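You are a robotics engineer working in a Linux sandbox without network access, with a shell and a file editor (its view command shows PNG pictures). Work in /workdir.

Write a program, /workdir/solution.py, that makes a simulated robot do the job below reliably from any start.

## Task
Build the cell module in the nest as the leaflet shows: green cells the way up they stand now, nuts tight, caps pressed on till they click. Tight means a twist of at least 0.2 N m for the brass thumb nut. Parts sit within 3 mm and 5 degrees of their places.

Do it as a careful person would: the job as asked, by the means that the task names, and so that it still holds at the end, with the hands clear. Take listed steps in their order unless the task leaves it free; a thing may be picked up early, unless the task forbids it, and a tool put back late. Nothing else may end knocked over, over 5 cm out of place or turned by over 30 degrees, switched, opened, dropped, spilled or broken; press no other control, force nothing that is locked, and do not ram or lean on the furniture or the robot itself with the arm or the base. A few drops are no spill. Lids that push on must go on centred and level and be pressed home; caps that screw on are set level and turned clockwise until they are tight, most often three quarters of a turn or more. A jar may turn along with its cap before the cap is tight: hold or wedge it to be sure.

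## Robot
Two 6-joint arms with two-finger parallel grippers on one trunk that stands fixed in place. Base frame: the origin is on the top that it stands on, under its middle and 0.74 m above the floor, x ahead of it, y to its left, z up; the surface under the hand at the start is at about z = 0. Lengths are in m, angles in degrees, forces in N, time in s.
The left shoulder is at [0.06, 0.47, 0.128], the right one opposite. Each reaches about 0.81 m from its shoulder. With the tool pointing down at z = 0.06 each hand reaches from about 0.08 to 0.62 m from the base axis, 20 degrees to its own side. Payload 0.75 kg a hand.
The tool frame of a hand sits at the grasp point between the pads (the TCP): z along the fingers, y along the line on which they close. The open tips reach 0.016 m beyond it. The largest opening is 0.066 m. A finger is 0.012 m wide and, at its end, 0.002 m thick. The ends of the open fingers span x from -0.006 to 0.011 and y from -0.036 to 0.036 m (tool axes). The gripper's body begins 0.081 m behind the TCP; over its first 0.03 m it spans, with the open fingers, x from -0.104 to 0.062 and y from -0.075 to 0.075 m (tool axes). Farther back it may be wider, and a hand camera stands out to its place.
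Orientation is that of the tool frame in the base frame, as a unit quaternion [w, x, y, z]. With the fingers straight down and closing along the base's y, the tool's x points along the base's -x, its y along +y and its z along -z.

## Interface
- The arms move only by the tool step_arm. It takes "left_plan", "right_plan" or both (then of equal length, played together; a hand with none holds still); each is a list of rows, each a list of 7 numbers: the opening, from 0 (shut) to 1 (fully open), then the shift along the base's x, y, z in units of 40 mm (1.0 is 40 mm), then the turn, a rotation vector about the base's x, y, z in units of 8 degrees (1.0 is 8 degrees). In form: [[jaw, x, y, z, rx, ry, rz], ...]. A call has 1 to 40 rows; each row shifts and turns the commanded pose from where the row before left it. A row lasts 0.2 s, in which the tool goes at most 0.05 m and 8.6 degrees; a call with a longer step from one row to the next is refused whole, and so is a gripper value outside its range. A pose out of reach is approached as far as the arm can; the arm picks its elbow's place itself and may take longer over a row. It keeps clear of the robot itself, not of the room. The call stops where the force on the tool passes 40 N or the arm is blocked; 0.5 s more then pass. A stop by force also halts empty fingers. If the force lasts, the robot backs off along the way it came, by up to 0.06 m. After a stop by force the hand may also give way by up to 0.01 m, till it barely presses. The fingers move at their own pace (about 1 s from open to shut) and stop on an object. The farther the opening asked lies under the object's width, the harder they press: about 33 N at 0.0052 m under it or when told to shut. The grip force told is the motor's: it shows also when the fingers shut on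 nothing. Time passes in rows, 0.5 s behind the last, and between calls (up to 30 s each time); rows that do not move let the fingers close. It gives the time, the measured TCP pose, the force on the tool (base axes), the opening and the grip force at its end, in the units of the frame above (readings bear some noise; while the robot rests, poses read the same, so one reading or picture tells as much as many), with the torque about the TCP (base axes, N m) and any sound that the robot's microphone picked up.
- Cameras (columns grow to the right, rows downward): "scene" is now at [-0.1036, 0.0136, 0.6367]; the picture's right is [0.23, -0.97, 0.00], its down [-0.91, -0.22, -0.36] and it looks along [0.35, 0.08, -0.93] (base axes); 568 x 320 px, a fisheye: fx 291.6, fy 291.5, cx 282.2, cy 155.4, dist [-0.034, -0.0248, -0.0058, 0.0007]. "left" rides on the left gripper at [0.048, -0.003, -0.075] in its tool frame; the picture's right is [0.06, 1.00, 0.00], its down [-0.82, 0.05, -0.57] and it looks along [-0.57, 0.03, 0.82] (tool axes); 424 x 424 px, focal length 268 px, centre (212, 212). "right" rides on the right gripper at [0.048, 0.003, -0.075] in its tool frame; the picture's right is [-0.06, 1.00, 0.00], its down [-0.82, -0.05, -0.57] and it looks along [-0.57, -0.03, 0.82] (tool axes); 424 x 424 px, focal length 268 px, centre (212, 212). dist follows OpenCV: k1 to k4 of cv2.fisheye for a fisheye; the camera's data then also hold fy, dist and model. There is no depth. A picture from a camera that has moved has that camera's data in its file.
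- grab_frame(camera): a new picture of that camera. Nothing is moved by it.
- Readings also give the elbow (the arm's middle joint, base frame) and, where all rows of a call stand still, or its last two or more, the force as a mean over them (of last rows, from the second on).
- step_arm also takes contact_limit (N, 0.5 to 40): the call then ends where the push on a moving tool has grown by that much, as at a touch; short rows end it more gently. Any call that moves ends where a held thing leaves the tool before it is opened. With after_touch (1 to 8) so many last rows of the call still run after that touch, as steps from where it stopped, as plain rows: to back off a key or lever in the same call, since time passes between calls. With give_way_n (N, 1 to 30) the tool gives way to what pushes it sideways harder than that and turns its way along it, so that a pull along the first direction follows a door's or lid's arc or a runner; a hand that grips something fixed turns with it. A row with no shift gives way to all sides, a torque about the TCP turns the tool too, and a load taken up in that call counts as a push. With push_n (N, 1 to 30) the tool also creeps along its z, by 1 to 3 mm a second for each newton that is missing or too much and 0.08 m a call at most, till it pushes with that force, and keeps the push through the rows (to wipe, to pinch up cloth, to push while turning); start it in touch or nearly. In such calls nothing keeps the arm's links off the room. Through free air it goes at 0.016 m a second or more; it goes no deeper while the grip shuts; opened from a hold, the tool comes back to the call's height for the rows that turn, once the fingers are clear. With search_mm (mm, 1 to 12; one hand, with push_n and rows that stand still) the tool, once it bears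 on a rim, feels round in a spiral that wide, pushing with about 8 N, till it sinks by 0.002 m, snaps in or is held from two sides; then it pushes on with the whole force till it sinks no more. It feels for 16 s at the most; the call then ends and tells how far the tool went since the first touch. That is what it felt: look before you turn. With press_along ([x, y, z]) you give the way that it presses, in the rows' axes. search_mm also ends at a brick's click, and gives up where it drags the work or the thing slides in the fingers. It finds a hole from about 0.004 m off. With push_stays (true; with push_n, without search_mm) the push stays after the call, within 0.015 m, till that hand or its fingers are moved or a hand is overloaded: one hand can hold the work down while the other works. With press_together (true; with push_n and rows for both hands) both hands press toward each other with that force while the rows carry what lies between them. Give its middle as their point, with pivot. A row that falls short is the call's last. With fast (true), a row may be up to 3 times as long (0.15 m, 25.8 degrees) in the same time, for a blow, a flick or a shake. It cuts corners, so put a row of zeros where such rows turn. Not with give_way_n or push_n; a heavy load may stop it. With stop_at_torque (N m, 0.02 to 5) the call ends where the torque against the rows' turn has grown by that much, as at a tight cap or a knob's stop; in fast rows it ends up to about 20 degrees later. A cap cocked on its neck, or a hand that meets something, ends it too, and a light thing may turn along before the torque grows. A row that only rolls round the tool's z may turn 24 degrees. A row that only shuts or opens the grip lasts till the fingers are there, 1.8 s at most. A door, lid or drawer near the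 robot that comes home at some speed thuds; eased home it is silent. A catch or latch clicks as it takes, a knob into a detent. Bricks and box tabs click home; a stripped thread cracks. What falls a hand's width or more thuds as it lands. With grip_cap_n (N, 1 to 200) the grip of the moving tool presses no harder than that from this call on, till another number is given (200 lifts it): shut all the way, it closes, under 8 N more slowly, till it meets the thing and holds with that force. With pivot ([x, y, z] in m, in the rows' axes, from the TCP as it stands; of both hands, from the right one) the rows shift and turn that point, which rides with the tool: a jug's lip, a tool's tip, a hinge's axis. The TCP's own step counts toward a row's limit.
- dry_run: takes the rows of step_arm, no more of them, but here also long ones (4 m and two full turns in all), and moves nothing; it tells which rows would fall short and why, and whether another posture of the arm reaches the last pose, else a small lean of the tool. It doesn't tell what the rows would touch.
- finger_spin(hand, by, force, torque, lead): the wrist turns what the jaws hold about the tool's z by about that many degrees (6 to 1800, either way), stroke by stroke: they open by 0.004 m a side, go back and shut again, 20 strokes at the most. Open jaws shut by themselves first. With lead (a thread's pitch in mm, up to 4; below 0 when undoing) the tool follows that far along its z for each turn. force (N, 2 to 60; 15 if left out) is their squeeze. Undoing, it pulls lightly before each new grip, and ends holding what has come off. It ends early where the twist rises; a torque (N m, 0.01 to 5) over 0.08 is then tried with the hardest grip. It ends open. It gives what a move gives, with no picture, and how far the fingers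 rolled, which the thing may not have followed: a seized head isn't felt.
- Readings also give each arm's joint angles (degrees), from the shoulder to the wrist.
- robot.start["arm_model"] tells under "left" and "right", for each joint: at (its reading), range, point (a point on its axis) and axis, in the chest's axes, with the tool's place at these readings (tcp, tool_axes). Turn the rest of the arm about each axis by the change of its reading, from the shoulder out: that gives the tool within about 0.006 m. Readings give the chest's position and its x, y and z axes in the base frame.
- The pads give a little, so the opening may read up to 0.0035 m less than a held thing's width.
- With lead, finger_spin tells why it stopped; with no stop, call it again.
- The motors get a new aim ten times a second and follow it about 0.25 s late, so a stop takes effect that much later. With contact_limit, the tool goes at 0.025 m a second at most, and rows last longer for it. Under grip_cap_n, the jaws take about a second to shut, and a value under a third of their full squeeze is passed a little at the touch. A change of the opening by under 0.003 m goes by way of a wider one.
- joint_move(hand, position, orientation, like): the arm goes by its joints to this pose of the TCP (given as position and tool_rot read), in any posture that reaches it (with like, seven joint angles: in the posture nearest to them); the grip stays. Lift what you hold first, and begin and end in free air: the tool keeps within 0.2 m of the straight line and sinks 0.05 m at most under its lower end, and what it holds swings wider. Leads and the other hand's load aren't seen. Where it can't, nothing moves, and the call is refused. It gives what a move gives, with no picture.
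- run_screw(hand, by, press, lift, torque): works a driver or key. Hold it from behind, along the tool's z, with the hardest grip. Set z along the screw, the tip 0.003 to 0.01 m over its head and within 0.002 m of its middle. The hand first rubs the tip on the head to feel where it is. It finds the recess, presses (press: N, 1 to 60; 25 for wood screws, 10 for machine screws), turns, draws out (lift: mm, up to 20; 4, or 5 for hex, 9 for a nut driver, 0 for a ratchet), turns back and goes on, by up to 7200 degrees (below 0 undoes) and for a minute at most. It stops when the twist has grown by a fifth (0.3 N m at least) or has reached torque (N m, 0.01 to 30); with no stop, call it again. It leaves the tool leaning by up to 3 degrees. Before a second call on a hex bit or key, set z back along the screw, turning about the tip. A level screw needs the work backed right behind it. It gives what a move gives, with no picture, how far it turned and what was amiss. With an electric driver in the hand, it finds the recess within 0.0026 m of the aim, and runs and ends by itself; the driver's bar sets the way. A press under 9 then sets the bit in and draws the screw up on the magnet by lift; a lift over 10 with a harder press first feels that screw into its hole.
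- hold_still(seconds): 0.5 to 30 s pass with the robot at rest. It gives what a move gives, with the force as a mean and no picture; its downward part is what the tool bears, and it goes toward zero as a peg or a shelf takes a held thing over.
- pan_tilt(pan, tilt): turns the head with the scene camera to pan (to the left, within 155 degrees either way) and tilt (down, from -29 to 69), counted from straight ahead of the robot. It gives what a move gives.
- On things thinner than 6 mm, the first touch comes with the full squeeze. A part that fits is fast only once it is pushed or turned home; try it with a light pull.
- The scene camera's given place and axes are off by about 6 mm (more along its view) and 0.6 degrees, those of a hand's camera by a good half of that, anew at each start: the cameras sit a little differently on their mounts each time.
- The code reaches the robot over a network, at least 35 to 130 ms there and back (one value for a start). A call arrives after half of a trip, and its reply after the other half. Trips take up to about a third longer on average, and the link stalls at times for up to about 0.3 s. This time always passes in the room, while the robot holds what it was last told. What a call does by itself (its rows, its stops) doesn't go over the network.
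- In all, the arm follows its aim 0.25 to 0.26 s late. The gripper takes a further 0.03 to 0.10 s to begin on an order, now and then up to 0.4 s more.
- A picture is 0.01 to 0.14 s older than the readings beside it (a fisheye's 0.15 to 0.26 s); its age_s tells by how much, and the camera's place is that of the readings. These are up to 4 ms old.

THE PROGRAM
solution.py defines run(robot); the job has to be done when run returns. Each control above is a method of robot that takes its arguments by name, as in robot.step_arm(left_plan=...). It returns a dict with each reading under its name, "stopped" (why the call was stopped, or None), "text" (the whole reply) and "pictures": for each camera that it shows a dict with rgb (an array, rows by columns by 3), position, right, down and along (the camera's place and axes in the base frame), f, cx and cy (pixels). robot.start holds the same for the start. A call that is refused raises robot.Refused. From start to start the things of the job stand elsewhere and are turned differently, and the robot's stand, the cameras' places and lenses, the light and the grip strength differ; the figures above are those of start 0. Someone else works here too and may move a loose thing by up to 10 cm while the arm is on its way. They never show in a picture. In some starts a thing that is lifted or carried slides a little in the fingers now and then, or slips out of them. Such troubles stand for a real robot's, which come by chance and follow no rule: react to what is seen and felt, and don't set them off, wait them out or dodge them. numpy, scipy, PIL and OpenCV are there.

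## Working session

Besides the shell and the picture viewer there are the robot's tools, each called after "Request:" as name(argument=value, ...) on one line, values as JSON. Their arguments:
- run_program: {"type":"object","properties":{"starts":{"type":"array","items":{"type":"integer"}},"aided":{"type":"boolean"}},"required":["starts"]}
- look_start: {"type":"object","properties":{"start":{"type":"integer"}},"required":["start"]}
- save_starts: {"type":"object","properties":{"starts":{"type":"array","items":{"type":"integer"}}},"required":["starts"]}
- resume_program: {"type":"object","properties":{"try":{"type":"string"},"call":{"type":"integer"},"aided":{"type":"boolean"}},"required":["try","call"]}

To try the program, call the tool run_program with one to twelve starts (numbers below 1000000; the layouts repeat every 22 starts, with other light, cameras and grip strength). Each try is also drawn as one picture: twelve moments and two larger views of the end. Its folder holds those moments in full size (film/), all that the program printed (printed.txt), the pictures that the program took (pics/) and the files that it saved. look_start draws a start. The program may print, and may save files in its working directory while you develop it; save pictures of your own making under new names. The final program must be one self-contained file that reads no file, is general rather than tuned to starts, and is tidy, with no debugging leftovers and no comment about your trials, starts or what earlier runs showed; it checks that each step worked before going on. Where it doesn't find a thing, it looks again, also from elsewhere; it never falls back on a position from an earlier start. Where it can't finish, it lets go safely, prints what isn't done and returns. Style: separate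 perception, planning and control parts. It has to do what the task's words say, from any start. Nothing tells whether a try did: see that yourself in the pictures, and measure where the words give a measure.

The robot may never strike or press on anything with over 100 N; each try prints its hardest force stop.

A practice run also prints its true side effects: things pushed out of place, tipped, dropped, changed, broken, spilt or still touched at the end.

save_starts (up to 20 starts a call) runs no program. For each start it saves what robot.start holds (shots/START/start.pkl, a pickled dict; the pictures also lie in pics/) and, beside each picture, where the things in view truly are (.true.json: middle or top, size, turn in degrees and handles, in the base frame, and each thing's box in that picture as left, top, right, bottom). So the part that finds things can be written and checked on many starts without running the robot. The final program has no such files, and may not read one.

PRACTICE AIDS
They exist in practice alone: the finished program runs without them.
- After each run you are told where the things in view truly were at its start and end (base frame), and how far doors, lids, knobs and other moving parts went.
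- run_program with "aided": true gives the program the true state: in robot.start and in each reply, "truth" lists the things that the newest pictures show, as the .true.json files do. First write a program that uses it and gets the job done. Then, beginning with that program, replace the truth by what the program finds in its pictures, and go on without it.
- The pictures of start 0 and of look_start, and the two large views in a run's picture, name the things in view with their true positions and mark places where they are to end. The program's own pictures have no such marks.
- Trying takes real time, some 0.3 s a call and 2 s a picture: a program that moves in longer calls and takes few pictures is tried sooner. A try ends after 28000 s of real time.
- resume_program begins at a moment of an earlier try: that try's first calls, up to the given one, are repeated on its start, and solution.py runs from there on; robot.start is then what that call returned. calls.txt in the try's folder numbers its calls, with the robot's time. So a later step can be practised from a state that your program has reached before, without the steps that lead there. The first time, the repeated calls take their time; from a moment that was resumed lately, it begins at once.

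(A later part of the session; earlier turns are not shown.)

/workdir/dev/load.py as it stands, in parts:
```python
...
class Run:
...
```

```bash
cd /workdir && cat src/60_handling.py
```

```text
# ======================================================================================
# Control: handling things
# ======================================================================================

PARKED = (260, 470, 260, 0, 0, 0)
TOUCH = 16
NUT_OPENING, STROKE, MOST_STROKES = 37.0, 316.0, 16
CLICK = "snap"

# The twist that is read at a tight nut: 0.2 N m and the friction of the wrist, with a wide margin
# and, for a weak grip that keeps slipping short of that, with a narrow one.
TIGHT, JUST_TIGHT = 0.42, 0.30


def mirrored(side, x, y, z, heading, pitch, roll):
    return frame((x, side * y, z), tool_axes(side * heading, pitch, side * roll))


class Handler:
    """Takes things up, carries them and puts them down, and checks each step in the pictures."""

    def __init__(self, rig, bench):
        self.rig, self.bench, self.aim = rig, bench, None

    def shun_last_aim(self):
        if self.aim:
            model, pose = self.aim
            model.shunned.append(pose)
        self.aim = None

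    def surroundings(self, arm):
        return self.bench.without(arm.load and arm.load.thing)

    def go(self, arm, pose):
        """Takes an arm through free air to a pose."""
        arm.collect()
        arm.correction = np.eye(4)
        legs = plan_way(arm.model, arm.joints, arm.joints_for(pose), Terrain(self.surroundings(arm)), arm.points())
        if legs is None:
            raise Setback("there is no free way for the arm")
        if arm.follow(legs)["stopped"]:
            raise Setback("the arm was stopped on its way")

    def park(self, arm):
        parked = mirrored(arm.model.side, *PARKED)
        if length(step_between(arm.pose, parked)) > 30:
            self.go(arm, parked)

    def travel(self, arm, pose):
        """The same as go, once the other arm is out of the way."""
        self.park(self.rig.other(arm))
        self.aim = arm.model, pose
        self.go(arm, pose)

    def hover(self, arm, pose, opening=None):
        return hovering(pose, arm.points(opening), Terrain(self.surroundings(arm), pose[:3, 3]))

    @staticmethod
    def lift(arm, height):
        """Takes a hand straight up or, at the end of its reach, up by the shoulder."""
        above = shifted(arm.pose, Z * height)
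        if np.isfinite(arm.joints_for(above)).all():
            arm.glide(above)
        else:
            arm.follow([joint_leg(arm.model, arm.joints, raised(arm.model, arm.joints, height))])
        arm.collect()

    def rise(self, arm):
        self.lift(arm, self.hover(arm, arm.pose)[2, 3] - arm.pose[2, 3])

    def free(self, arm):
        """Empties a hand, whatever it was doing, and takes it up into free air."""
        if not arm.load and arm.jaw == 0:
            arm.set_fingers(arm.opening + 10)
        if Terrain(self.surroundings(arm), arm.pose[:3, 3]).clearance(arm.pose, arm.points(), BODY_MARGIN) < 12:
            self.rise(arm)
        if arm.load:
            resting = plan_rest(arm.load, self.surroundings(arm), arm.model)
            if resting is None:
                raise Setback(f"there is no room to put the {arm.load.thing.name} down")
            self.set_down(arm, *resting)

    def pick(self, move):
        arm, thing = self.rig.arms[move.arm], move.thing
        thing.pose = move.start
        arm.jaw = min(1.0, (move.opening + 10) / FULL_OPENING)
        above = self.hover(arm, thing.pose @ move.grip, move.opening)
        height = above[2, 3] - (thing.pose @ move.grip)[2, 3]
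        self.travel(arm, shifted(above, -0.6 * height * above[:3, 2] * (1, 1, 0)))
        self.confirm(arm, thing)
        grasp = thing.pose @ move.grip
        arm.jaw = move.opening / FULL_OPENING
        for up, stride in ((height, 14), (min(height - 10, 24), 14), (5, 10), (0, 10)):
            if arm.glide(shifted(grasp, Z * up), stride)["stopped"]:
                raise Setback(f"the hand met something on its way to the {thing.name}", thing)
        if not self.pinch(arm, move.width, move.opening):
            arm.glide(shifted(grasp, 3 * (thing.pose[:3, 2] if move.width == 2 * POST_RADIUS else Z)))
            if not self.pinch(arm, move.width, move.opening):
                raise Setback(f"the fingers missed the {thing.name}", thing)
        offset = inverse(arm.pose) @ grasp
        in_hand = frame(offset[:3, 3] * (1, 0, 1), turn(turn_vector(offset[:3, :3]) * Y)) @ inverse(move.grip)
        arm.load, self.rig.heard = Load(thing, in_hand, arm.opening), ""
        self.rise(arm)
        return arm

    def confirm(self, arm, thing):
        """Looks whether a loose thing and its neighbours are where they are thought to be."""
        views = [arm.look()]
        if not self.bench.confirm(thing, views):
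            raise Setback(f"the {thing.name} is not where it was", thing)
        self.bench.forget_vanished(views)
        if self.bench.lost:
            raise Setback("things on the bench have moved")
        return views

    @staticmethod
    def pinch(arm, width, opening):
        """Shuts the fingers. If they do not stop at the width, they are opened again."""
        arm.set_fingers(0)
        holding = abs(arm.opening + 1.2 - width) < 3.2 and arm.opening > 0.6
        if not holding:
            arm.set_fingers(opening)
        return holding

    def look_at_module(self, arm):
        view = arm.look()
        self.bench.find_module(view)
        arm.correction = view.tool @ inverse(arm.model.tool(arm.joints))
        return view

    def sight(self, arm):
        """Looks at the thing in the hand and at the module below it."""
        load = arm.load
        load.in_hand, share = self.bench.find_held(self.look_at_module(arm), load.thing, load.in_hand)
        return share

    def bring(self, arm, pose, stride=14.0, **options):
        """Glides until the load has a pose."""
        return arm.glide(pose @ inverse(arm.load.in_hand), stride, **options)

    def lower(self, arm, pose):
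        """Lowers the load gently towards a pose, as far as it will go without being turned aside."""
        for again in range(4):
            height = arm.pose[2, 3]
            self.bring(arm, pose, 3, contact_limit=TOUCH)
            miss = step_between(pose, arm.load.thing.pose)
            if miss[2] < 3 or length(miss[:2]) > 3 or (again and height - arm.pose[2, 3] < 1):
                break

    def let_go(self, arm, opening):
        arm.load = None
        arm.set_fingers(opening)
        self.rise(arm)

    def set_down(self, arm, pose, opening):
        """Puts the load down on the bench. If it is let go aslant, it has to be looked for again."""
        thing = arm.load.thing
        self.travel(arm, self.hover(arm, pose @ inverse(arm.load.in_hand)))
        self.sight(arm)
        for up in (14, 5):
            self.bring(arm, shifted(pose, Z * up))
        self.lower(arm, shifted(pose, -Z))
        self.let_go(arm, opening)
        thing.pose = pose
        if 10 < thing.tilt < 60:
            self.bench.forget(thing)
        else:
            self.confirm(arm, thing)

    def line_up(self, arm, goal, mouth):
        """Brings the load to just above its mouth, in line with the goal."""
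        self.bring(arm, shifted(goal(), Z * (mouth + 14)))
        if self.sight(arm) < 0.2:
            raise Setback(f"the {arm.load.thing.name} has shifted in the fingers")
        for up in (8, 5.5, 4):
            self.bring(arm, shifted(goal(), Z * (mouth + up)))
            if length(step_between(goal(), arm.load.thing.pose)[:2]) < 0.8:
                break

    def insert(self, arm, move, seat):
        """Lowers the load into its seat and lets it go there."""
        thing = arm.load.thing

        def goal():
            return like_pose(thing, seat.goal(self.bench), move.end)

        self.travel(arm, self.hover(arm, shifted(goal(), Z * seat.mouth) @ inverse(arm.load.in_hand)))
        self.sight(arm)
        for _ in range(4):
            self.line_up(arm, goal, seat.mouth)
            self.lower(arm, shifted(goal(), Z * (seat.release - 2)))
            self.sight(arm)
            miss = step_between(goal(), thing.pose)
            if CLICK in self.rig.heard or (miss[2] < seat.release + 4.2 and length(miss[:2]) < 7):
                self.let_go(arm, move.release)
                return self.check(arm, thing, seat)
            self.lift(arm, seat.mouth + 20 - miss[2])
        raise Setback(f"the {thing.name} does not go into its seat")

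    def check(self, arm, thing, seat):
        """Looks whether a thing sits in its seat."""
        view, goal = self.look_at_module(arm), like_pose(thing, seat.goal(self.bench), thing.pose)
        score = self.bench.find_over(thing, goal, seat.mouth + 3, [view.between_fingers()], [view.fingers])
        if score < (0.45 if thing.name == "cell" else 0.27) or not seat.holds(self.bench, thing):
            raise Setback(f"the {thing.name} does not sit in its seat", thing)

    def reach_over(self, thing, opening):
        """Takes a hand, pointing straight down, to above a thing."""
        number, pose = plan_reach(thing.pose[:3, 3] + 25 * Z, self.rig.models)
        arm = self.rig.arms[number]
        arm.jaw = opening / FULL_OPENING
        self.travel(arm, self.hover(arm, pose))
        return arm

    def tighten(self, nut, seat):
        """Runs a nut down its stud, stroke by stroke, until it bears the twist."""
        arm, needed = self.reach_over(nut, NUT_OPENING), TIGHT
        for _ in range(MOST_STROKES):
            arm.collect()
            arm.roll(-STROKE / 2 - arm.rolled, 22)
            self.check(arm, nut, seat)
            grip = frame(nut.pose[:3, 3] + Z * (HUB_TOP + TIP), turn_onto(arm.pose[:3, 2], -Z) @ arm.pose[:3, :3])
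            for _ in range(3):
                if length(step_between(arm.pose, grip)[:3] * (1, 1, 0.5)) > 0.8:
                    arm.glide(grip)
            if not self.pinch(arm, 2 * NUT_RADIUS, NUT_OPENING):
                raise Setback("the fingers missed the nut", nut)
            if arm.roll(STROKE, 8, stop_at_torque=0.2)["stopped"]:
                if not self.wind_up(arm, needed):
                    needed = max(JUST_TIGHT, needed - 0.05)
                elif nut.pose[2, 3] - seat.goal(self.bench)[2, 3] < 6:
                    self.let_go(arm, NUT_OPENING)
                    return self.check(arm, nut, seat)
                else:
                    arm.roll(-STROKE / 2 - arm.rolled, 8)
            arm.set_fingers(NUT_OPENING)
        raise Setback("the nut does not come tight", nut)

    @staticmethod
    def wind_up(arm, needed):
        """Turns the hand on by small steps while it holds the nut. Tells whether the twist got as high as needed."""
        for _ in range(9):
            if arm.twist < needed and arm.rolled < STROKE / 2 + 8 and arm.opening > 2 * NUT_RADIUS - 5:
                arm.roll(2.5, 2.5)
        return arm.twist >= needed

    def press(self, cap, seat):
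        """Presses on a cap with the shut fingertips until it clicks."""
        arm = self.reach_over(cap, 40)
        self.check(arm, cap, seat)
        top = frame(cap.pose[:3, 3] + CAP_TOP * Z, arm.pose[:3, :3]) @ frame((-PAD_X, 0, -TIP))
        arm.set_fingers(0)
        for up in (16, 7, 3):
            arm.glide(shifted(top, Z * up))
        for force in (14, 20, 27):
            if CLICK not in self.rig.heard:
                arm.run([arm.command] * 8, push_n=force, press_along=[0, 0, -1])
        self.rise(arm)
        arm.set_fingers(40)
        self.check(arm, cap, seat)
        if CLICK not in self.rig.heard:
            raise Setback(f"the {cap.name} does not click", cap)
```

```bash
cd /workdir && cat src/70_job.py; cat dev/b9.py; cat dev/trace.py | head -120
```

```text
# ======================================================================================
# Control: looking for things
# ======================================================================================

# Where the left hand looks from: x, y, z, heading, pitch and roll. The right hand mirrors it.
SURVEY = np.array([(220, 120, 270, 0, -30, 0), (240, 200, 190, -35, 5, 25), (340, 160, 160, -70, 25, -20),
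                   (260, 130, 200, -95, 10, 20), (140, 200, 220, -90, -30, 0), (70, 190, 220, -100, -5, 0),
                   (130, 130, 230, -175, 0, 0), (220, 360, 270, -120, -30, 0), (380, 280, 270, -170, -30, 0),
                   (380, 40, 270, -170, -30, 0), (460, 200, 270, 90, -30, 0), (380, 440, 270, 150, -30, 0),
                   (400, 400, 270, 30, -10, 0)])
SURVEY_CHANGES = ((-30, -30, -30, 25, 10, 0), (20, 30, -20, -25, 10, 0), (0, 0, 0, 0, 0, 0))
HEAD_POSES = ((0, 62), (15, 56), (-15, 68))
FLOORS = (0, 18, 36, 54, 72)


class Scout:
    """Takes the cameras round the bench to find the things."""

    def __init__(self, rig, bench, handler):
        self.rig, self.bench, self.handler = rig, bench, handler
        self.sweeps = [SURVEY + change for change in 3 * SURVEY_CHANGES]
        self.headings, self.last_lost = itertools.count(0, 37), {}

    def tour(self, arm, stations):
        """Looks from some stations high over the bench, of which nothing need be known."""
        views = []
        for station in stations:
            arm.swing(arm.model.joints(mirrored(arm.model.side, *station)))
            arm.set_fingers(FULL_OPENING)
            views.append(arm.look())
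        arm.swing(arm.model.joints(mirrored(arm.model.side, *PARKED)))
        return views

    def survey(self, head_pose):
        """Finds the nest, calibrates the arms, and takes stock of the bench."""
        rig, bench = self.rig, self.bench
        for arm in rig.arms:
            self.tour(arm, [])
        overview = rig.look(*head_pose)
        if not bench.find_nest(overview):
            raise Setback("the nest is not in sight")
        views = [view for arm in rig.arms for view in self.tour(arm, SURVEY)]
        if bench.calibrate(overview, views, rig.models) < 0.48:
            raise Setback("the hand cameras do not agree with the head camera")
        bench.find_leaflet([overview, *views])
        bench.take_stock([overview, *views])
        bench.recalibrate(views, rig.models)
        bench.note_way_up(views)

    def look_from(self, number, pose):
        arm = self.rig.arms[number]
        arm.jaw = 1.0
        self.handler.travel(arm, pose)
        return arm.look()

    def look_round(self, place, distance):
        """Views of a place from four sides, which differ from one time to the next."""
        first = next(self.headings)
        looks = [plan_look(place, sights_round(first + heading, distance), self.bench.things, self.rig.models)
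                 for heading in range(0, 360, 90)]
        return [self.look_from(*look) for look in sorted(filter(None, looks), key=lambda look: look[0])]

    def take_stock(self, views, area=BENCH):
        self.bench.forget_vanished(views)
        for floor in FLOORS:
            self.bench.take_stock(views, area, floor)

    def look_everywhere(self):
        if not self.sweeps:
            raise Setback(f"the {' and the '.join(self.bench.missing())} cannot be found")
        views, stations = [], self.sweeps.pop(0)
        for number, model in enumerate(self.rig.models):
            poses = [mirrored(model.side, *station) for station in stations]
            views += [self.look_from(number, pose) for pose in poses if model.reaches(pose)]
        self.take_stock(views)

    def search(self, lost, seat):
        """Looks for a lost thing round its last place, and then farther and farther off."""
        bench, goal = self.bench, seat.goal(self.bench)
        self.last_lost[lost.name] = lost.at(lost.pose)
        at_seat = lost.name == seat.name and length((lost.pose - goal)[:2, 3]) < 20
        place = goal[:3, 3] if at_seat else lost.centre * (1, 1, 0) + 20 * Z
        for distance in (240, 330):
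            if lost.name in bench.missing():
                views = self.look_round(place, distance)
                if at_seat and bench.find_over(lost, like_pose(lost, goal, lost.pose), seat.mouth + 3, views) > STOCK[lost.name][1]:
                    bench.add(lost)
                self.take_stock(views, Chart(place[:2] - 0.7 * distance, place[:2] + 0.7 * distance, 2.0))
        if lost.name in bench.missing():
            self.look_everywhere()

    def search_again(self, seat):
        if seat.name in self.last_lost:
            self.search(self.last_lost[seat.name], seat)
        else:
            self.look_everywhere()

    def check_round(self, part, seat):
        """Looks from all sides whether a part sits in its seat."""
        goal = like_pose(part, seat.goal(self.bench), part.pose)
        score = self.bench.find_over(part, goal, seat.mouth + 3, self.look_round(goal[:3, 3], 240))
        if score < 0.27 or not seat.holds(self.bench, part):
            raise Setback(f"the {part.name} does not sit in its seat", part)

    def inspect(self, thing):
        """Looks at the ends of a cell or cap, the upper one first, until it is sure which is which."""
        outwards = sorted((thing.pose[:3, 2], -thing.pose[:3, 2]), key=lambda outward: -outward[2])
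        for outward in outwards:
            if thing in self.bench.unsure and outward[2] > -0.5:
                end = thing.centre + outward * thing.shape.centre[2]
                if look := plan_look(end, sights_of_end(outward), self.bench.things, self.rig.models):
                    views = [self.look_from(*look)]
                    if not self.bench.confirm(thing, views):
                        raise Setback(f"the {thing.name} is not where it was", thing)
                    self.bench.tell_ends(thing, views)


# ======================================================================================
# Control: the job
# ======================================================================================

MOST_STEPS = 20


class Builder:
    """Fills the seats in their order. Each step starts from what is known of the bench, so after
    a setback the next step simply takes up the job as it then stands."""

    def __init__(self, robot):
        self.rig, self.bench = Rig(robot), Bench()
        self.handler = Handler(self.rig, self.bench)
        self.scout = Scout(self.rig, self.bench, self.handler)
        self.trouble = None

    def attempt(self, action, *arguments):
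        """Tells whether an action went through without a setback."""
        try:
            action(*arguments)
            return True
        except Setback as setback:
            self.trouble = setback
        except (ArithmeticError, LookupError, ValueError) as error:
            self.trouble = Setback(f"a reckoning failed ({error})")
        self.handler.shun_last_aim()
        if self.trouble.thing in self.bench.things:
            self.bench.forget(self.trouble.thing)
        return False

    def step(self, seat):
        """Does the next thing that a seat needs."""
        bench, handler = self.bench, self.handler
        for arm in self.rig.arms:
            handler.free(arm)
        while bench.lost:
            self.scout.search(bench.lost.pop(), seat)
        if not bench.loose(seat.name):
            self.scout.search_again(seat)
        for part in bench.loose(seat.name):
            self.scout.inspect(part)
            if seat.holds(bench, part):
                return self.fasten(part, seat)
        self.carry(seat)

    def carry(self, seat):
        parts = self.bench.loose(seat.name)
        if not parts:
            raise Setback(f"the {seat.name} cannot be found")
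        move = plan_for_seat(self.bench, seat, self.rig.models)
        if move is None:
            raise Setback(f"there is no way to grip the {seat.name}", parts[0])
        arm = self.handler.pick(move)
        if move.final:
            self.handler.insert(arm, move, seat)
        else:
            self.bench.hops[move.thing.name] += 1
            self.handler.set_down(arm, move.end, move.release)

    def fasten(self, part, seat):
        if seat.name.endswith("bar"):
            self.scout.check_round(part, seat)
        if seat.name == "nut":
            self.handler.tighten(part, seat)
        if seat.name.endswith("cap") and CLICK not in self.rig.heard:
            self.handler.press(part, seat)
        part.pose = seat.goal(self.bench)
        self.bench.module.append(part)
        self.bench.hops.clear()
        for model in self.rig.models:
            model.shunned.clear()

    def build(self):
        module, steps = self.bench.module, [0] * len(SEATS)
        if not any(self.attempt(self.scout.survey, head_pose) for head_pose in HEAD_POSES):
            return
        if self.bench.missing():
            self.attempt(self.scout.look_everywhere)
        while len(module) < len(SEATS) and steps[len(module)] < MOST_STEPS:
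            steps[len(module)] += 1
            self.attempt(self.step, SEATS[len(module)])

    def withdraw(self):
        """Lets go of everything and takes the hands clear."""
        for arm in self.rig.arms:
            self.handler.free(arm)
            self.handler.park(arm)


def run(robot):
    builder = Builder(robot)
    builder.build()
    trouble, undone = builder.trouble, [seat.name for seat in SEATS[len(builder.bench.module):]]
    if not any(builder.attempt(builder.withdraw) for _ in range(3)):
        print(f"The hands could not be taken clear: {builder.trouble}.")
    print(f"Not fitted: {', '.join(undone)}. Last trouble: {trouble}." if undone else "The module is built.")
from load import *
np.set_printoptions(precision=2,suppress=True,linewidth=200)
R=Run(sys.argv[1]); lo,hi=int(sys.argv[2]),int(sys.argv[3]); b=R.state(lo); cmd={}
for n,(name,kw,r) in enumerate(R.rec[:hi+1]):
    if 'clock' not in r: continue
    before=[a.joints for a in b.rig.arms]
    for a in b.rig.arms: a.read(r)
    for a,j0 in zip(b.rig.arms,before):
        if name=='joint_move' and kw['hand']==a.hand: cmd[a.hand]=a.model.nominal(np.delete(kw['like'],2))
        if name=='step_arm' and a.hand+'_plan' in kw and a.hand in cmd:
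            c0=a.model.nominal_joints(cmd[a.hand])
            for row in kw[a.hand+'_plan']: cmd[a.hand]=nudged(cmd[a.hand],np.array(row[1:])*np.repeat([40,8],3))
            c=a.model.nominal_joints(cmd[a.hand])
            if n>=lo: print(n,len(kw[a.hand+'_plan']),'cmd moved',c-c0,'moved',a.joints-j0,'lead',c-a.joints,a.joints.round(0) if n==lo else '')
import pickle, time, os, traceback, base64, zlib
np.set_printoptions(precision=2, suppress=True, linewidth=200)
_LOG=open('log.txt','w'); _T0=time.process_time()
def log(*a):
    print('[%d]'%Recorder.n,*a,file=_LOG,flush=True)
class Recorder:
    n=0; truth=[]
    def __init__(s, robot):
        s._r = robot; s.start = robot.start; s.Refused = robot.Refused; s._f = open('rec.pkl', 'wb'); s._put(('start', {}, s._strip(robot.start)))
    def _strip(s,r):
        r=dict(r)
        if 'pictures' in r: r['pictures']={c:{k:v for k,v in p.items() if k!='rgb'} for c,p in r['pictures'].items()}
        return r
    def _put(s, x): pickle.dump(x, s._f); s._f.flush()
    def __getattr__(s, name):
        def f(**kw):
            try: r = getattr(s._r, name)(**kw)
            except s.Refused as e: Recorder.n+=REFUSED_COUNTS; s._put((name, kw, str(e))); log('REFUSED',name,e); raise
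            Recorder.n += 1; s._put((name, kw, s._strip(r))); Recorder.last=r
            if r.get('truth'): Recorder.truth=r['truth']
            if name!='grab_frame':
                head=r['text'].split('clock:')[0].strip(); extra=[l for l in r['text'].split('clock:')[-1].split('\n')[1:] if not l.startswith(('left_','right_','chest','head','left joints','right joints'))]
                if r['stopped'] or head not in('','taken') or extra: log('  >>',name,str(r['stopped'])[:75] if name=='step_arm' and len(extra)==1 and not head and r['stopped'] else (head,extra))
            return r
        return f
REFUSED_COUNTS=0
def state(b):
    th=b.bench.things[len(STANDS):]
    return dict(n=Recorder.n,things=[(t.name,{k:v for k,v in vars(t).items() if k not in('name','shape')}) for t in th],module=[th.index(t) for t in b.bench.module],unsure=[i for i,t in enumerate(th) if t in b.bench.unsure],lost=[(t.name,t.pose) for t in b.bench.lost],heard=b.rig.heard,
        arms=[dict(errors=a.model.errors,mount=a.model.mount,command=a.command,jaw=a.jaw,correction=a.correction,joints=a.joints,opening=a.opening,known=a.command_known,load=a.load and (th.index(a.load.thing),a.load.in_hand,a.load.opening)) for a in b.rig.arms])
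def checkpoint(b,tag=''):
    pickle.dump(state(b),open('cp%d.pkl'%Recorder.n,'wb')); log('CHECKPOINT',tag,'cpu %.0f'%(time.process_time()-_T0))
def restore(b,st):
    Recorder.n=st['n']; th=[]
    for n,d in st['things']: t=make(n,d['pose']); vars(t).update(d); th.append(t)
    b.bench.things+=th; m=st['module']; b.bench.module+=[th[k] for k in (m.values() if isinstance(m,dict) else m)]
    b.bench.unsure={th[k] for k in st.get('unsure',[])}; b.bench.lost=[make(*x) for x in st.get('lost',[])]; b.rig.heard=st.get('heard','')
    for a,d in zip(b.rig.arms,st['arms']):
        a.model.errors=d['errors']; a.model.mount=d['mount']; a.command=d['command']; a.jaw=d['jaw']; a.correction=d['correction']; a.command_known=False
        if d.get('load'): a.load=Load(th[d['load'][0]],*d['load'][1:])
def bgr(v,g=0.8): return (np.clip(v.image[...,::-1]*0.62,0,1)**g*255).astype(np.uint8)
def snap(tag,v,things,scene=()):
    S=2; im=cv2.resize(bgr(v),None,fx=S,fy=S,interpolation=cv2.INTER_CUBIC)
    c,_=cv2.findContours(cv2.resize((~v.clear).astype(np.uint8),None,fx=S,fy=S,interpolation=cv2.INTER_NEAREST),cv2.RETR_LIST,cv2.CHAIN_APPROX_SIMPLE); cv2.drawContours(im,c,-1,(255,255,0),1)
    if things:
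        t,px,n=v.edges_in_sight(edge_table(things,True),Obstacles([*things,*scene])); m,s=v.find_edges(px,n,t[:,HUE].astype(int),2)
        for p,a,b in zip(px,m,s): cv2.circle(im,tuple(np.round((p+.5)*S-.5).astype(int).tolist()),1,(255,0,255) if abs(a)<1 and b>.02 else (0,0,255),-1)
    cv2.imwrite('o%04d_%s.jpg'%(Recorder.n,tag),im[::-1,::-1] if v.model else im,[cv2.IMWRITE_JPEG_QUALITY,88])
def P(p): return '%s %s'%(p[:3,3].round(1),turn_vector(p[:3,:3]).round(1))

def wrap(cls,name):
    def deco(f):
        orig=getattr(cls,name) if isinstance(cls,type) else cls[name]
        g=lambda *a,**k: f(orig,*a,**k)
        if isinstance(cls,type): setattr(cls,name,g)
        else: cls[name]=g
        return f
    return deco
CUR=dict(goal=None)
@wrap(globals(),'plan_move')
def _(orig,bench,things,goal,*a,**k):
    m=orig(bench,things,goal,*a,**k)
    if m is None: log('PLAN NONE',things[0].name,[P(t.pose) for t in things])
    else: log('PLAN',m.thing.name,HANDS[m.arm],'cost %.2f'%m.cost,'final' if m.final else 'via '+P(m.end),P(m.start),'lean %.0f %.0f'%tuple(angle_between((p@m.grip)[:3,2],-Z) for p in(m.start,m.end)),'grip',P(m.grip),'open %.0f %.0f'%(m.opening,m.release))
    return m
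@wrap(globals(),'like_pose')
def _(orig,*a):
    CUR['goal']=orig(*a); return CUR['goal']
def off(arm): return step_between(CUR['goal'],arm.load.thing.pose) if CUR['goal'] is not None and arm.load else None
LAST={}
@wrap(Arm,'look')
def _(orig,s):
    LAST['view']=orig(s); return LAST['view']
@wrap(Arm,'read')
def _(orig,s,r):
    s.force=np.array(r[s.hand+'_wrist_force']); return orig(s,r)
@wrap(globals(),'credibility')
def _(orig,views,things,scene):
    sc=orig(views,things,scene); LAST['score']=sc.max()
    for t,x in zip(things,sc): t.score=x
    return sc
@wrap(Handler,'sight')
def _(orig,s,arm):
    g0=arm.load.in_hand; share=orig(s,arm); t=arm.load.thing; v=LAST['view']
    snap('sight',v.between_fingers(),[t,*s.bench.named('nest','rest'),*s.bench.module],[v.fingers,*s.bench.things])
    log('  sight %.2f'%share,'moved',step_between(g0,arm.load.in_hand),'slack',v.slack[:3],'off',off(arm)); return share
@wrap(Handler,'bring')
def _(orig,s,arm,*a,**k):
    r=orig(s,arm,*a,**k); log('    bring',off(arm),arm.force); return r
@wrap(Handler,'set_down')
def _(orig,s,arm,pose,opening):
    CUR['goal']=pose; log('  set_down',P(pose)); return orig(s,arm,pose,opening)
@wrap(Bench,'confirm')
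def _(orig,s,t,views):
    p=t.pose; ok=orig(s,t,views); snap('confirm',views[-1],[t],s.things); log('  confirm',t.name,ok,'%.2f'%t.score,step_between(p,t.pose)); return ok
@wrap(Bench,'find_over')
def _(orig,s,t,goal,hi,views,hiding=()):
    sc=orig(s,t,goal,hi,views,hiding); snap('over',views[-1],[t],[*s.things,*hiding]); m=t.corners-t.at(like_pose(t,goal,t.pose)).corners
    log('  over',t.name,'%.2f'%sc,step_between(goal,t.pose),'side %.1f up %.1f ptp %.1f'%(length(m[:,:2]).max(),m[:,2].mean(),np.ptp(m[:,2])),'slack',views[-1].slack[:3]); return sc
@wrap(Bench,'tell_ends')
def _(orig,s,t,views):
    m=end_marks(views,t,s.without(t)); r=orig(s,t,views); log('  ENDS',t.name,*m,'turned' if r else '','unsure' if t in s.unsure else '',P(t.pose)); return r
@wrap(Bench,'forget')
def _(orig,s,t):
    log('  FORGET',t.name,P(t.pose)); return orig(s,t)
@wrap(Bench,'add')
def _(orig,s,t):
    if Recorder.n>90 or t.tilt>15: log('  found',t.name,'%.2f'%getattr(t,'score',-1),P(t.pose),'tilt %.0f'%t.tilt)
    return orig(s,t)
@wrap(Arm,'roll')
def _(orig,s,a,stride,**k):
    q=s.rolled; r=orig(s,a,stride,**k)
    if a>0: log('    rolled %.1f to %.1f twist %.2f'%(s.rolled-q,s.rolled,s.twist),'%.1f'%s.opening,s.force)
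    return r
@wrap(Arm,'set_fingers')
def _(orig,s,o):
    r=orig(s,o)
    if o==0: log('    shut %.1f'%s.opening,s.force)
    return r
@wrap(Scout,'look_everywhere')
```

```bash
cd /workdir && ls runs | tail -12; cd runs/032_start49*/ && awk -F'[][]' '$2>=545 && $2<=612' log.txt | cut -c1-220 | head -120
```

```text
029_start22
029_start25
029_start49
029_start54
029_start62
030_start49
031_start49
032_start23
032_start30
032_start31
032_start33
032_start49
[545]     rolled 2.7 to -127.6 twist 0.29 25.6 [-2.2  1.8 -0.6]
[546]     rolled 3.0 to -124.6 twist 0.23 25.7 [-0.2 -1.9  1.5]
[547]     rolled 3.5 to -121.1 twist 0.06 25.4 [ 2.4 -8.3  2.2]
[548]     rolled 1.4 to -119.7 twist 0.19 25.3 [-0.3 -1.5  0.4]
[549]     rolled 3.1 to -116.6 twist 0.12 25.1 [-1.3 -0.3  1.3]
[553]   over nut 0.65 [-0.35 -0.55  3.71  0.25 -0.21  0.  ] side 0.7 up 3.7 ptp 0.1 slack [-0.27 -0.39  1.85]
[557]     shut 26.0 [  4.4 -10.9   0.3]
[558]   >> step_arm stopped in row 5 (left hand): the torque grew by the amount asked; the comm
[558]     rolled 25.5 to -131.7 twist -0.10 25.3 [0.5 0.6 0.2]
[559]     rolled 0.0 to -131.7 twist 0.21 25.3 [ 0.  -3.4  0. ]
[560]     rolled 2.4 to -129.3 twist 0.27 25.5 [-0.2 -4.5  0. ]
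[561]     rolled 2.6 to -126.7 twist 0.21 25.5 [ 1.5 -5.6  2.3]
[562]     rolled 2.5 to -124.2 twist 0.20 25.4 [-0.2 -3.4 -0.4]
[563]     rolled 2.4 to -121.7 twist 0.19 25.2 [-0.2 -3.4  1.1]
[564]     rolled 3.2 to -118.5 twist 0.08 25.1 [ 1.4 -5.3  3.6]
[565]     rolled 2.7 to -115.8 twist 0.12 24.8 [  2.7 -11.1   3.7]
[566]     rolled 1.8 to -114.0 twist 0.24 24.6 [ 0.8 -4.   0.8]
[567]     rolled 2.5 to -111.5 twist 0.18 24.6 [ 0.4 -7.5  1.4]
[571]   over nut 0.66 [-0.56 -0.79  3.92  0.45 -0.05 -0.  ] side 1.1 up 3.9 ptp 0.2 slack [-0.44 -0.72  1.6 ]
[575]     shut 25.6 [ 1.4 -7.   0.4]
[576]   >> step_arm stopped in row 3 (left hand): the torque grew by the amount asked; the comm
[576]     rolled 5.2 to -151.6 twist -0.26 25.0 [0.  1.  0.1]
[577]     rolled -0.2 to -151.8 twist 0.16 25.0 [-2.   2.5  0.6]
[578]     rolled 0.9 to -150.9 twist 0.34 25.0 [-2.   2.5  0.4]
[582]   over nut 0.70 [-0.05 -0.48  3.93  0.06 -0.08  0.  ] side 0.5 up 3.9 ptp 0.0 slack [ 0.51 -0.56  1.7 ]
[582] CHECKPOINT 17 nut t=0 cpu 153
[582] PLAN nut right cost 0.72 final [ 62.6 -55.9   0. ] [  0.    0.  149.3] lean 22 22 grip [-4.2  0.  19.2] [  0.  157.5   0. ] open 40 40
[585]   confirm nut True 0.58 [-0.21  0.4  -0.    0.   -0.    0.  ]
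[590]     shut 25.7 [ 0.2 -2.   4.6]
[593]   sight 0.60 moved [-0.13 -0.33 -0.14 -0.07 -0.33  0.14] slack [-0.74 -0.44  1.29] off [-3.53 -2.27 58.06 -0.04 -0.32  0.01]
[594]     bring [-1.69 -2.17 25.85 -0.24 -0.39  0.11] [ 0.  -0.9  4.2]
[595]   sight 0.61 moved [-0.05 -0.05 -0.16  0.03 -0.68 -0.02] slack [-0.49  0.44  0.25] off [-1.05 -1.39 25.11  0.47 -0.74 -0.25]
[596]     bring [-0.6  -2.66 18.19 -0.54 -0.33 -0.16] [-4.4 -5.6 -0.8]
[597]     bring [ 2.89 -0.9  18.19 -0.29 -0.38 -0.08] [-3.5 -7.5 -0.7]
[598]     bring [-2.87 -0.44 14.26 -0.28  0.01  0.38] [3.7 4.9 2. ]
[599]   >> step_arm stopped in row 4 (right hand): the force on the tool changed by as much as 
[599]     bring [-1.27  3.01 12.59  1.08 -0.58  0.6 ] [0.7 1.6 0.2]
[600]   sight 0.59 moved [ 0.01 -0.04 -0.24  0.15  1.11 -0.16] slack [-0.16  0.78 -1.05] off [-1.08  3.42 11.63  0.05 -0.33  0.89]
[604]   over nut 0.00 [-0.17  0.25  1.23 -0.06  0.07  0.  ] side 0.3 up 1.2 ptp 0.0 slack [-1.26  0.02  1.12]
[604] SETBACK the nut does not sit in its seat
[604]   FORGET nut [ 221.4 -132.9   85.2] [-0.   0.1 61. ]
[604] CHECKPOINT 17 nut t=0 cpu 155
[605]   >> step_arm ('', ['heard: thud'])
```

```bash
cd /workdir/dev && python - <<'E'
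from load import *
np.set_printoptions(precision=2,suppress=True,linewidth=220)
R=Run('032_start49')
for n,(name,kw,r) in enumerate(R.rec[:602]):
    if n<380: continue
    if name=='joint_move' and kw['hand']=='right': print(n,'JM',kw['like'])
    if name=='step_arm' and 'right_plan' in kw: print(n,len(kw['right_plan']),r['stopped'],{k:v for k,v in kw.items() if k!='right_plan'},r['right_joint angles'])
E
python b9.py 032_start49 583 600
```

```text
381 31 None {} [47.3, 47.8, 0.0, 44.9, 7.1, 80.5, 135.5]
383 2 None {} [47.7, 48.7, 0.0, 43.5, 7.0, 81.2, 136.0]
384 2 None {} [47.9, 49.3, 0.0, 46.6, 6.7, 77.7, 136.1]
385 2 None {} [48.0, 49.9, 0.0, 48.7, 7.0, 74.6, 135.5]
386 2 None {} [47.7, 50.1, 0.0, 49.4, 7.1, 73.8, 134.8]
387 1 None {} [47.7, 50.1, 0.0, 49.4, 7.1, 73.8, 134.8]
388 4 None {} [47.7, 49.0, 0.0, 44.0, 6.8, 81.1, 135.5]
389 32 None {} [72.1, 36.8, 0.0, 47.8, -4.5, 105.9, -14.8]
391 2 None {} [71.9, 33.9, 0.0, 58.3, -3.5, 95.9, -15.5]
393 2 None {} [71.7, 33.4, 0.0, 60.5, -3.4, 93.7, -15.3]
394 2 None {} [71.7, 33.2, 0.0, 60.9, -3.5, 93.3, -15.3]
395 2 None {} [71.7, 32.9, 0.0, 61.2, -3.9, 92.8, -15.1]
396 8 None {'contact_limit': 16} [71.7, 33.5, 0.0, 63.8, -3.8, 89.8, -15.1]
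397 2 None {'contact_limit': 16} [71.6, 33.5, 0.0, 64.0, -3.5, 89.4, -15.1]
399 1 None {} [71.6, 33.5, 0.0, 65.1, -3.4, 88.6, -15.1]
400 4 None {} [71.6, 33.4, 0.0, 57.8, -3.4, 96.9, -15.7]
402 22 None {} [-0.1, -29.7, 0.0, 111.6, -0.6, 97.9, 3.5]
406 22 None {} [80.2, 23.9, 0.0, 58.5, -7.3, 96.7, 83.2]
408 16 None {} [67.3, 12.9, 0.0, 74.8, 1.5, 86.5, -18.4]
410 9 None {} [62.1, 24.3, 0.0, 57.1, 5.7, 97.2, -73.0]
412 18 None {} [84.5, 1.4, 0.0, 119.2, -1.2, 59.5, 43.8]
414 5 None {} [98.9, -15.4, 0.0, 119.9, -7.0, 72.8, 67.3]
416 15 None {} [74.9, -17.5, 0.0, 120.8, 4.4, 72.4, -49.3]
418 16 None {} [77.2, 3.0, 0.0, 99.2, 3.4, 82.8, -136.5]
420 40 None {} [92.1, 4.3, 0.0, 97.5, -3.3, 84.5, 114.2]
421 6 None {} [94.4, 4.6, 0.0, 97.2, -4.4, 84.2, 151.9]
423 22 None {} [85.1, 2.1, 0.0, 119.1, -1.2, 59.5, 14.1]
425 2 None {} [84.7, 1.8, 0.0, 119.3, -1.1, 59.2, 13.6]
426 2 None {} [84.2, 3.5, 0.0, 121.1, -0.7, 55.5, 13.4]
427 3 None {} [84.5, 6.2, 0.0, 122.3, -1.3, 52.0, 14.0]
428 2 None {} [85.0, 6.6, 0.0, 123.0, -1.3, 50.4, 13.9]
429 1 None {} [85.1, 6.7, 0.0, 123.1, -1.3, 50.4, 13.8]
430 4 None {} [85.1, 2.0, 0.0, 119.6, -1.1, 59.0, 13.7]
431 10 None {} [67.4, 11.5, 0.0, 86.4, -1.0, 82.0, -48.4]
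433 3 None {} [69.7, 15.5, 0.0, 86.0, -5.4, 81.4, -48.8]
435 2 None {} [69.7, 16.7, 0.0, 87.0, -6.1, 81.3, -48.3]
436 2 None {} [69.7, 17.2, 0.0, 87.0, -5.8, 80.8, -48.2]
437 2 None {} [69.7, 17.3, 0.0, 87.0, -5.4, 80.8, -48.3]
438 8 None {'contact_limit': 16} [69.7, 17.8, 0.0, 89.2, -5.9, 77.5, -48.0]
439 2 None {'contact_limit': 16} [69.9, 17.8, 0.0, 89.5, -6.1, 77.1, -47.6]
440 2 None {'contact_limit': 16} [69.8, 17.8, 0.0, 89.9, -5.9, 76.5, -47.8]
442 1 None {} [69.8, 18.5, 0.0, 90.2, -5.5, 76.5, -47.9]
443 4 None {} [69.9, 16.4, 0.0, 85.4, -5.5, 83.9, -48.3]
445 9 None {} [64.6, -5.9, 0.0, 98.1, 0.0, 81.0, -5.6]
447 16 None {} [55.8, 12.2, 0.0, 75.4, 5.8, 93.9, -103.6]
449 40 None {} [67.2, 13.5, 0.0, 73.4, 1.0, 91.1, 145.1]
450 2 None {} [67.7, 13.5, 0.0, 73.4, 0.8, 90.9, 157.5]
452 12 None {} [77.7, 8.3, 0.0, 81.1, -7.6, 91.9, 97.3]
454 18 None {} [0.1, -29.7, 0.0, 111.9, -0.9, 97.5, 3.7]
584 30 None {} [78.0, 11.9, 0.0, 110.9, 25.6, 52.3, -83.0]
586 2 None {} [79.3, 12.8, 0.0, 110.0, 25.6, 52.2, -81.3]
587 2 None {} [79.0, 15.0, 0.0, 111.2, 27.2, 49.0, -83.9]
588 2 None {} [79.0, 17.4, 0.0, 112.1, 28.7, 46.0, -86.2]
589 2 None {} [79.0, 17.9, 0.0, 112.1, 28.7, 45.9, -85.9]
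590 1 None {} [79.0, 18.0, 0.0, 112.1, 28.8, 45.9, -86.1]
591 4 None {} [79.5, 13.3, 0.0, 110.0, 25.2, 51.8, -80.8]
592 17 None {} [65.9, -10.2, 0.0, 117.9, -4.1, 50.3, 11.3]
594 3 None {} [65.7, -7.8, 0.0, 121.9, -4.5, 44.0, 11.6]
596 2 None {} [65.5, -6.8, 0.0, 121.9, -4.4, 44.0, 11.3]
597 2 None {} [65.0, -6.3, 0.0, 121.5, -4.0, 43.7, 10.5]
598 2 None {} [65.7, -6.3, 0.0, 122.3, -3.7, 43.1, 10.6]
599 4 stopped in row 4 (right hand): the force on the tool changed by as much as was asked; the commanded pose now lies on the row's line, as far along as the tool got {'contact_limit': 16} [65.6, -6.2, 0.0, 123.0, -3.6, 40.8, 10.3]
601 1 None {} [65.6, -6.2, 0.0, 123.0, -3.8, 41.1, 10.5]
583 20 cmd moved [ -69.35  -52.13   37.54   -0.36   14.6  -145.49] moved [ -69.25  -52.1    37.26   -0.38   14.3  -145.23] lead [-0.09 -0.77 -0.13 -0.02  0.33 -0.16] [ -0. -29. 111.   0.  98.   3.]
584 30 cmd moved [ 77.97  42.33  -1.44  26.33 -44.65 -86.55] moved [ 78.19  42.19  -1.5   26.3  -45.41 -86.5 ] lead [-0.49  0.18 -0.89  0.4   0.93  0.08] 
586 2 cmd moved [ 1.56  0.72 -1.52  0.08  0.25  1.9 ] moved [ 1.25  0.9  -0.9   0.04 -0.09  1.71] lead [-0.18 -0.01 -1.51  0.43  1.27  0.27] 
587 2 cmd moved [-0.29  2.14  2.12  1.15 -3.85 -2.43] moved [-0.23  2.21  1.25  1.59 -3.18 -2.58] lead [-0.24 -0.07 -0.64 -0.    0.6   0.42] 
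588 2 cmd moved [-0.09  2.16  1.1   1.28 -2.88 -2.08] moved [-0.01  2.4   0.89  1.53 -2.99 -2.3 ] lead [-0.32 -0.32 -0.43 -0.25  0.71  0.64] 
589 2 cmd moved [-0.08  0.53 -0.26 -0.01  0.19  0.21] moved [-0.    0.47  0.01 -0.04 -0.08  0.28] lead [-0.39 -0.26 -0.71 -0.23  0.98  0.57] 
590 1 cmd moved [0. 0. 0. 0. 0. 0.] moved [-0.04  0.12  0.01  0.09 -0.04 -0.18] lead [-0.35 -0.38 -0.72 -0.32  1.02  0.74] 
591 4 cmd moved [ 0.19 -5.92 -2.8  -2.98  6.24  4.4 ] moved [ 0.5  -4.67 -2.16 -3.6   5.91  5.28] lead [-0.65 -1.64 -1.36  0.3   1.36 -0.14] 
592 17 cmd moved [-13.77 -22.85   8.59 -29.06  -3.11  91.61] moved [-13.6  -23.57   7.92 -29.27  -1.54  92.12] lead [-0.83 -0.92 -0.69  0.5  -0.21 -0.65] 
594 3 cmd moved [-0.26  3.4   3.93  0.3  -6.11 -0.28] moved [-0.17  2.44  3.99 -0.42 -6.27  0.28] lead [-0.91  0.04 -0.74  1.21 -0.05 -1.21] 
596 2 cmd moved [-0.21  0.82 -0.52  0.22  0.3  -0.49] moved [-0.18  1.02  0.04  0.08  0.01 -0.32] lead [-0.95 -0.16 -1.3   1.35  0.25 -1.38] 
597 2 cmd moved [-0.2   0.25 -0.22 -0.03 -0.85 -0.02] moved [-0.53  0.42 -0.39  0.38 -0.31 -0.8 ] lead [-0.62 -0.33 -1.13  0.95 -0.29 -0.6 ] 
598 2 cmd moved [ 0.95 -0.26  1.32  0.22 -0.36 -0.06] moved [ 0.68  0.04  0.73  0.33 -0.61  0.13] lead [-0.35 -0.63 -0.55  0.85 -0.04 -0.78] 
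599 4 cmd moved [-0.38  1.26  1.33  0.08 -2.29 -0.02] moved [-0.09  0.05  0.73  0.1  -2.27 -0.28] lead [-0.64  0.57  0.05  0.82 -0.05 -0.52] 
```

```bash
cd /workdir && cat src/25_robot.py
```

```text
# ======================================================================================
# The robot's geometry
# ======================================================================================

HANDS = ("left", "right")
FULL_OPENING = 66.0
UPPER_ARM, FOREARM, WRIST_TO_TOOL = np.array([59.5, 0, 300.0]), 300.0, 200.0
JOINT_LOW = np.array([-175, -104, 2, -175, -105, -175.0])
JOINT_HIGH = np.array([175, 70, 178, 175, 126, 175.0])
MAST_ENDS = np.array([(-5, 0, 100), (-140, 0, 500.0)])


def tool_axes(heading, pitch=0.0, roll=0.0):
    """Fingers down, leaning by pitch towards the heading; the camera is on the rear side."""
    return turn(Z * heading) @ turn(-Y * pitch) @ turn(X * roll) @ np.diag([-1.0, 1, -1])


class ArmModel:
    """An arm's kinematics, with the errors that the calibration finds, and with the tool poses
    that plans should shun because something has just gone wrong there."""

    # Joint offsets (6), the camera's shift and turn on its mount (6), the shoulder's (5).
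    ERROR_SPREAD = np.array([1.5, 1, 1, 3, 3, 3, 3, 3, 3, 0.35, 0.35, 0.35, 3, 3, 2, 0.4, 0.4])

    def __init__(self, hand):
        self.hand = hand
        self.side = 1 if hand == "left" else -1
        self.shoulder = np.array([60.0, 470.0 * self.side, 128.0])
        self.mount, self.shunned = np.eye(4), []
        self.errors = np.zeros(len(self.ERROR_SPREAD))

    def links(self, joints):
        """The nominal poses of upper arm, forearm and tool."""
        upper = frame(self.shoulder, turn(-self.side * Z * joints[0]) @ turn(Y * joints[1]))
        fore = upper @ frame(UPPER_ARM, turn(Y * joints[2]))
        wrist = (turn(-self.side * Z * joints[3]) @ turn(Y * joints[4])
                 @ turn(-self.side * Z * joints[5]))
        return upper, fore, fore @ frame(FOREARM * Z + WRIST_TO_TOOL * wrist[:, 2], wrist)

    def nominal(self, joints):
        return self.links(joints)[2]

    def body(self, joints, opening):
        """The arm's moving parts as things."""
        shapes = (UPPER_ARM_SHAPE, FOREARM_SHAPE, hand_shape(round(opening)))
        return [Thing("arm", shape, self.stand(self.errors) @ pose)
                for shape, pose in zip(shapes, self.links(joints + self.errors[:6]))]

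    def jacobian(self, joints):
        """The tool's shift and turn for one degree of each joint."""
        pose = self.nominal(joints)
        changes = np.array([self.nominal(joints + change) - pose for change in 1e-4 * np.eye(6)]) / 1e-4
        spins = changes[:, :3, :3] @ pose[:3, :3].T
        return np.vstack([changes[:, :3, 3].T, np.degrees(spins[:, [2, 0, 1], [1, 2, 0]]).T])

    def stand(self, errors):
        return nudged(frame(self.shoulder), np.append(errors[12:], 0)) @ frame(-self.shoulder)

    def tool(self, joints, errors=None):
        """Where the tool truly is at these joint readings."""
        errors = self.errors if errors is None else errors
        return self.stand(errors) @ self.nominal(joints + errors[:6])

    def camera_in_tool(self, errors=None):
        return nudged(self.mount, (self.errors if errors is None else errors)[6:12])

    def camera(self, joints, errors=None):
        return self.tool(joints, errors) @ self.camera_in_tool(errors)

    def effects(self, joints):
        """How the camera is nudged by one unit of each error."""
        camera = self.camera(joints)
        return np.transpose([step_between(camera, self.camera(joints, self.errors + change))
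                             for change in 0.01 * np.eye(len(self.errors))]) / 0.01

    def nominal_joints(self, poses):
        """Joint angles for a stack of nominal tool poses; NaN where they are out of reach."""
        axes = poses[..., :3, :3]
        wrist = poses[..., :3, 3] - WRIST_TO_TOOL * axes[..., 2] - self.shoulder
        upper, crook = length(UPPER_ARM), math.atan2(UPPER_ARM[0], UPPER_ARM[2])
        cosine = (dot(wrist, wrist) - upper ** 2 - FOREARM ** 2) / (2 * upper * FOREARM)
        bend = np.arccos(np.where(np.abs(cosine) < 1, cosine, np.nan))
        swing = np.arctan2(wrist[..., 1], wrist[..., 0])
        lean = (np.arctan2(length(wrist[..., :2]), wrist[..., 2])
                - np.arctan2(FOREARM * np.sin(bend), upper + FOREARM * np.cos(bend)))
        outward = np.stack([np.cos(swing), np.sin(swing), 0 * swing], axis=-1)
        sine, cosine = np.sin(lean + bend)[..., None], np.cos(lean + bend)[..., None]
        fore = np.stack([cosine * outward - sine * Z, np.cross(Z, outward),
                         sine * outward + cosine * Z], axis=-2)
        rest = fore @ axes
        return np.degrees(np.stack([
            -self.side * swing, lean - crook, bend + crook,
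            -self.side * np.arctan2(rest[..., 1, 2], rest[..., 0, 2]),
            np.arccos(np.clip(rest[..., 2, 2], -1, 1)),
            -self.side * np.arctan2(rest[..., 2, 1], -rest[..., 2, 0])], axis=-1))

    def joints(self, poses):
        """The joint readings at which the tool is truly at these poses."""
        return self.nominal_joints(inverse(self.stand(self.errors)) @ poses) - self.errors[:6]

    def reaches(self, poses):
        """Whether the poses can be held with the arm clearly bent, off its joint limits and
        clear of the mast."""
        joints = self.joints(poses)
        within = (joints > JOINT_LOW + 4) & (joints < JOINT_HIGH - 4)
        return within.all(-1) & (joints[..., 2] > 28) & (joints[..., 4] > 15) & (self.mast_gap(joints) > 82)

    def mast_gap(self, joints):
        """How far the forearm's axis stays from the mast's."""
        swing, lean, bend = np.radians(np.moveaxis(joints[..., :3, None], -2, 0))
        outward = np.cos(swing) * X - self.side * np.sin(swing) * Y
        upper, fore = lean + math.atan2(UPPER_ARM[0], UPPER_ARM[2]), lean + bend
        elbow = self.shoulder + length(UPPER_ARM) * (np.sin(upper) * outward + np.cos(upper) * Z)
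        points = elbow + np.multiply.outer(np.linspace(60, FOREARM + 20, 7), np.sin(fore) * outward + np.cos(fore) * Z)
        return length(np.cross(points - MAST_ENDS[0], unit(MAST_ENDS[1] - MAST_ENDS[0]))).min(0)


# Sections of a finger: z, its span in x, and its span outwards from the opening.
FINGER = ((16, (-2.5, 7.5), (0, 1.5)), (-30, (-23, 20), (3.2, 24.5)),
          (-50, (-32, 25.4), (4.7, 28)), (-74, (-25, 18), (6.5, 28)))
TIP, PAD_X = FINGER[0][0], 2.5
PALM = [block((-31, 17), (-78, 78), (-97, -73)), block((-43, 20), (-30, 30), (-134, -97)),
        block((-118, -43), (-26, 26), (-138, -97)), block((17, 58), (-12, 12), (-93, -73)),
        block((-45, 45), (-45, 45), (-228, -134))]


@functools.cache
def fingers_shape(opening):
    return Shape([Solid([(x, side * (opening / 2 + y), z) for z, xs, ys in FINGER for x in xs for y in ys])
                  for side in (-1, 1)])


@functools.cache
def hand_shape(opening):
    return Shape([*PALM, *fingers_shape(opening).solids])


UPPER_ARM_SHAPE = Shape([block((-25, 25), (-55, 55), (-30, 325)), block((0, 90), (-55, 55), (265, 335))])
FOREARM_SHAPE = Shape([block((-30, 30), (-50, 50), (-30, 320))])
ARM_STAND = Shape([drum(110, (0, 16)), drum(68, (16, 150)), block((-200, 0), (-50, 50), (0, 75))])
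MAST = Shape([drum(52, (0, 65)), drum(40, (65, 112)), Solid(np.vstack([20 * spokes(12) + end for end in MAST_ENDS]))])
STANDS = [Thing("mast", MAST, np.eye(4)), *(Thing("stand", ARM_STAND, level(60, y)) for y in (-470, 470))]
```

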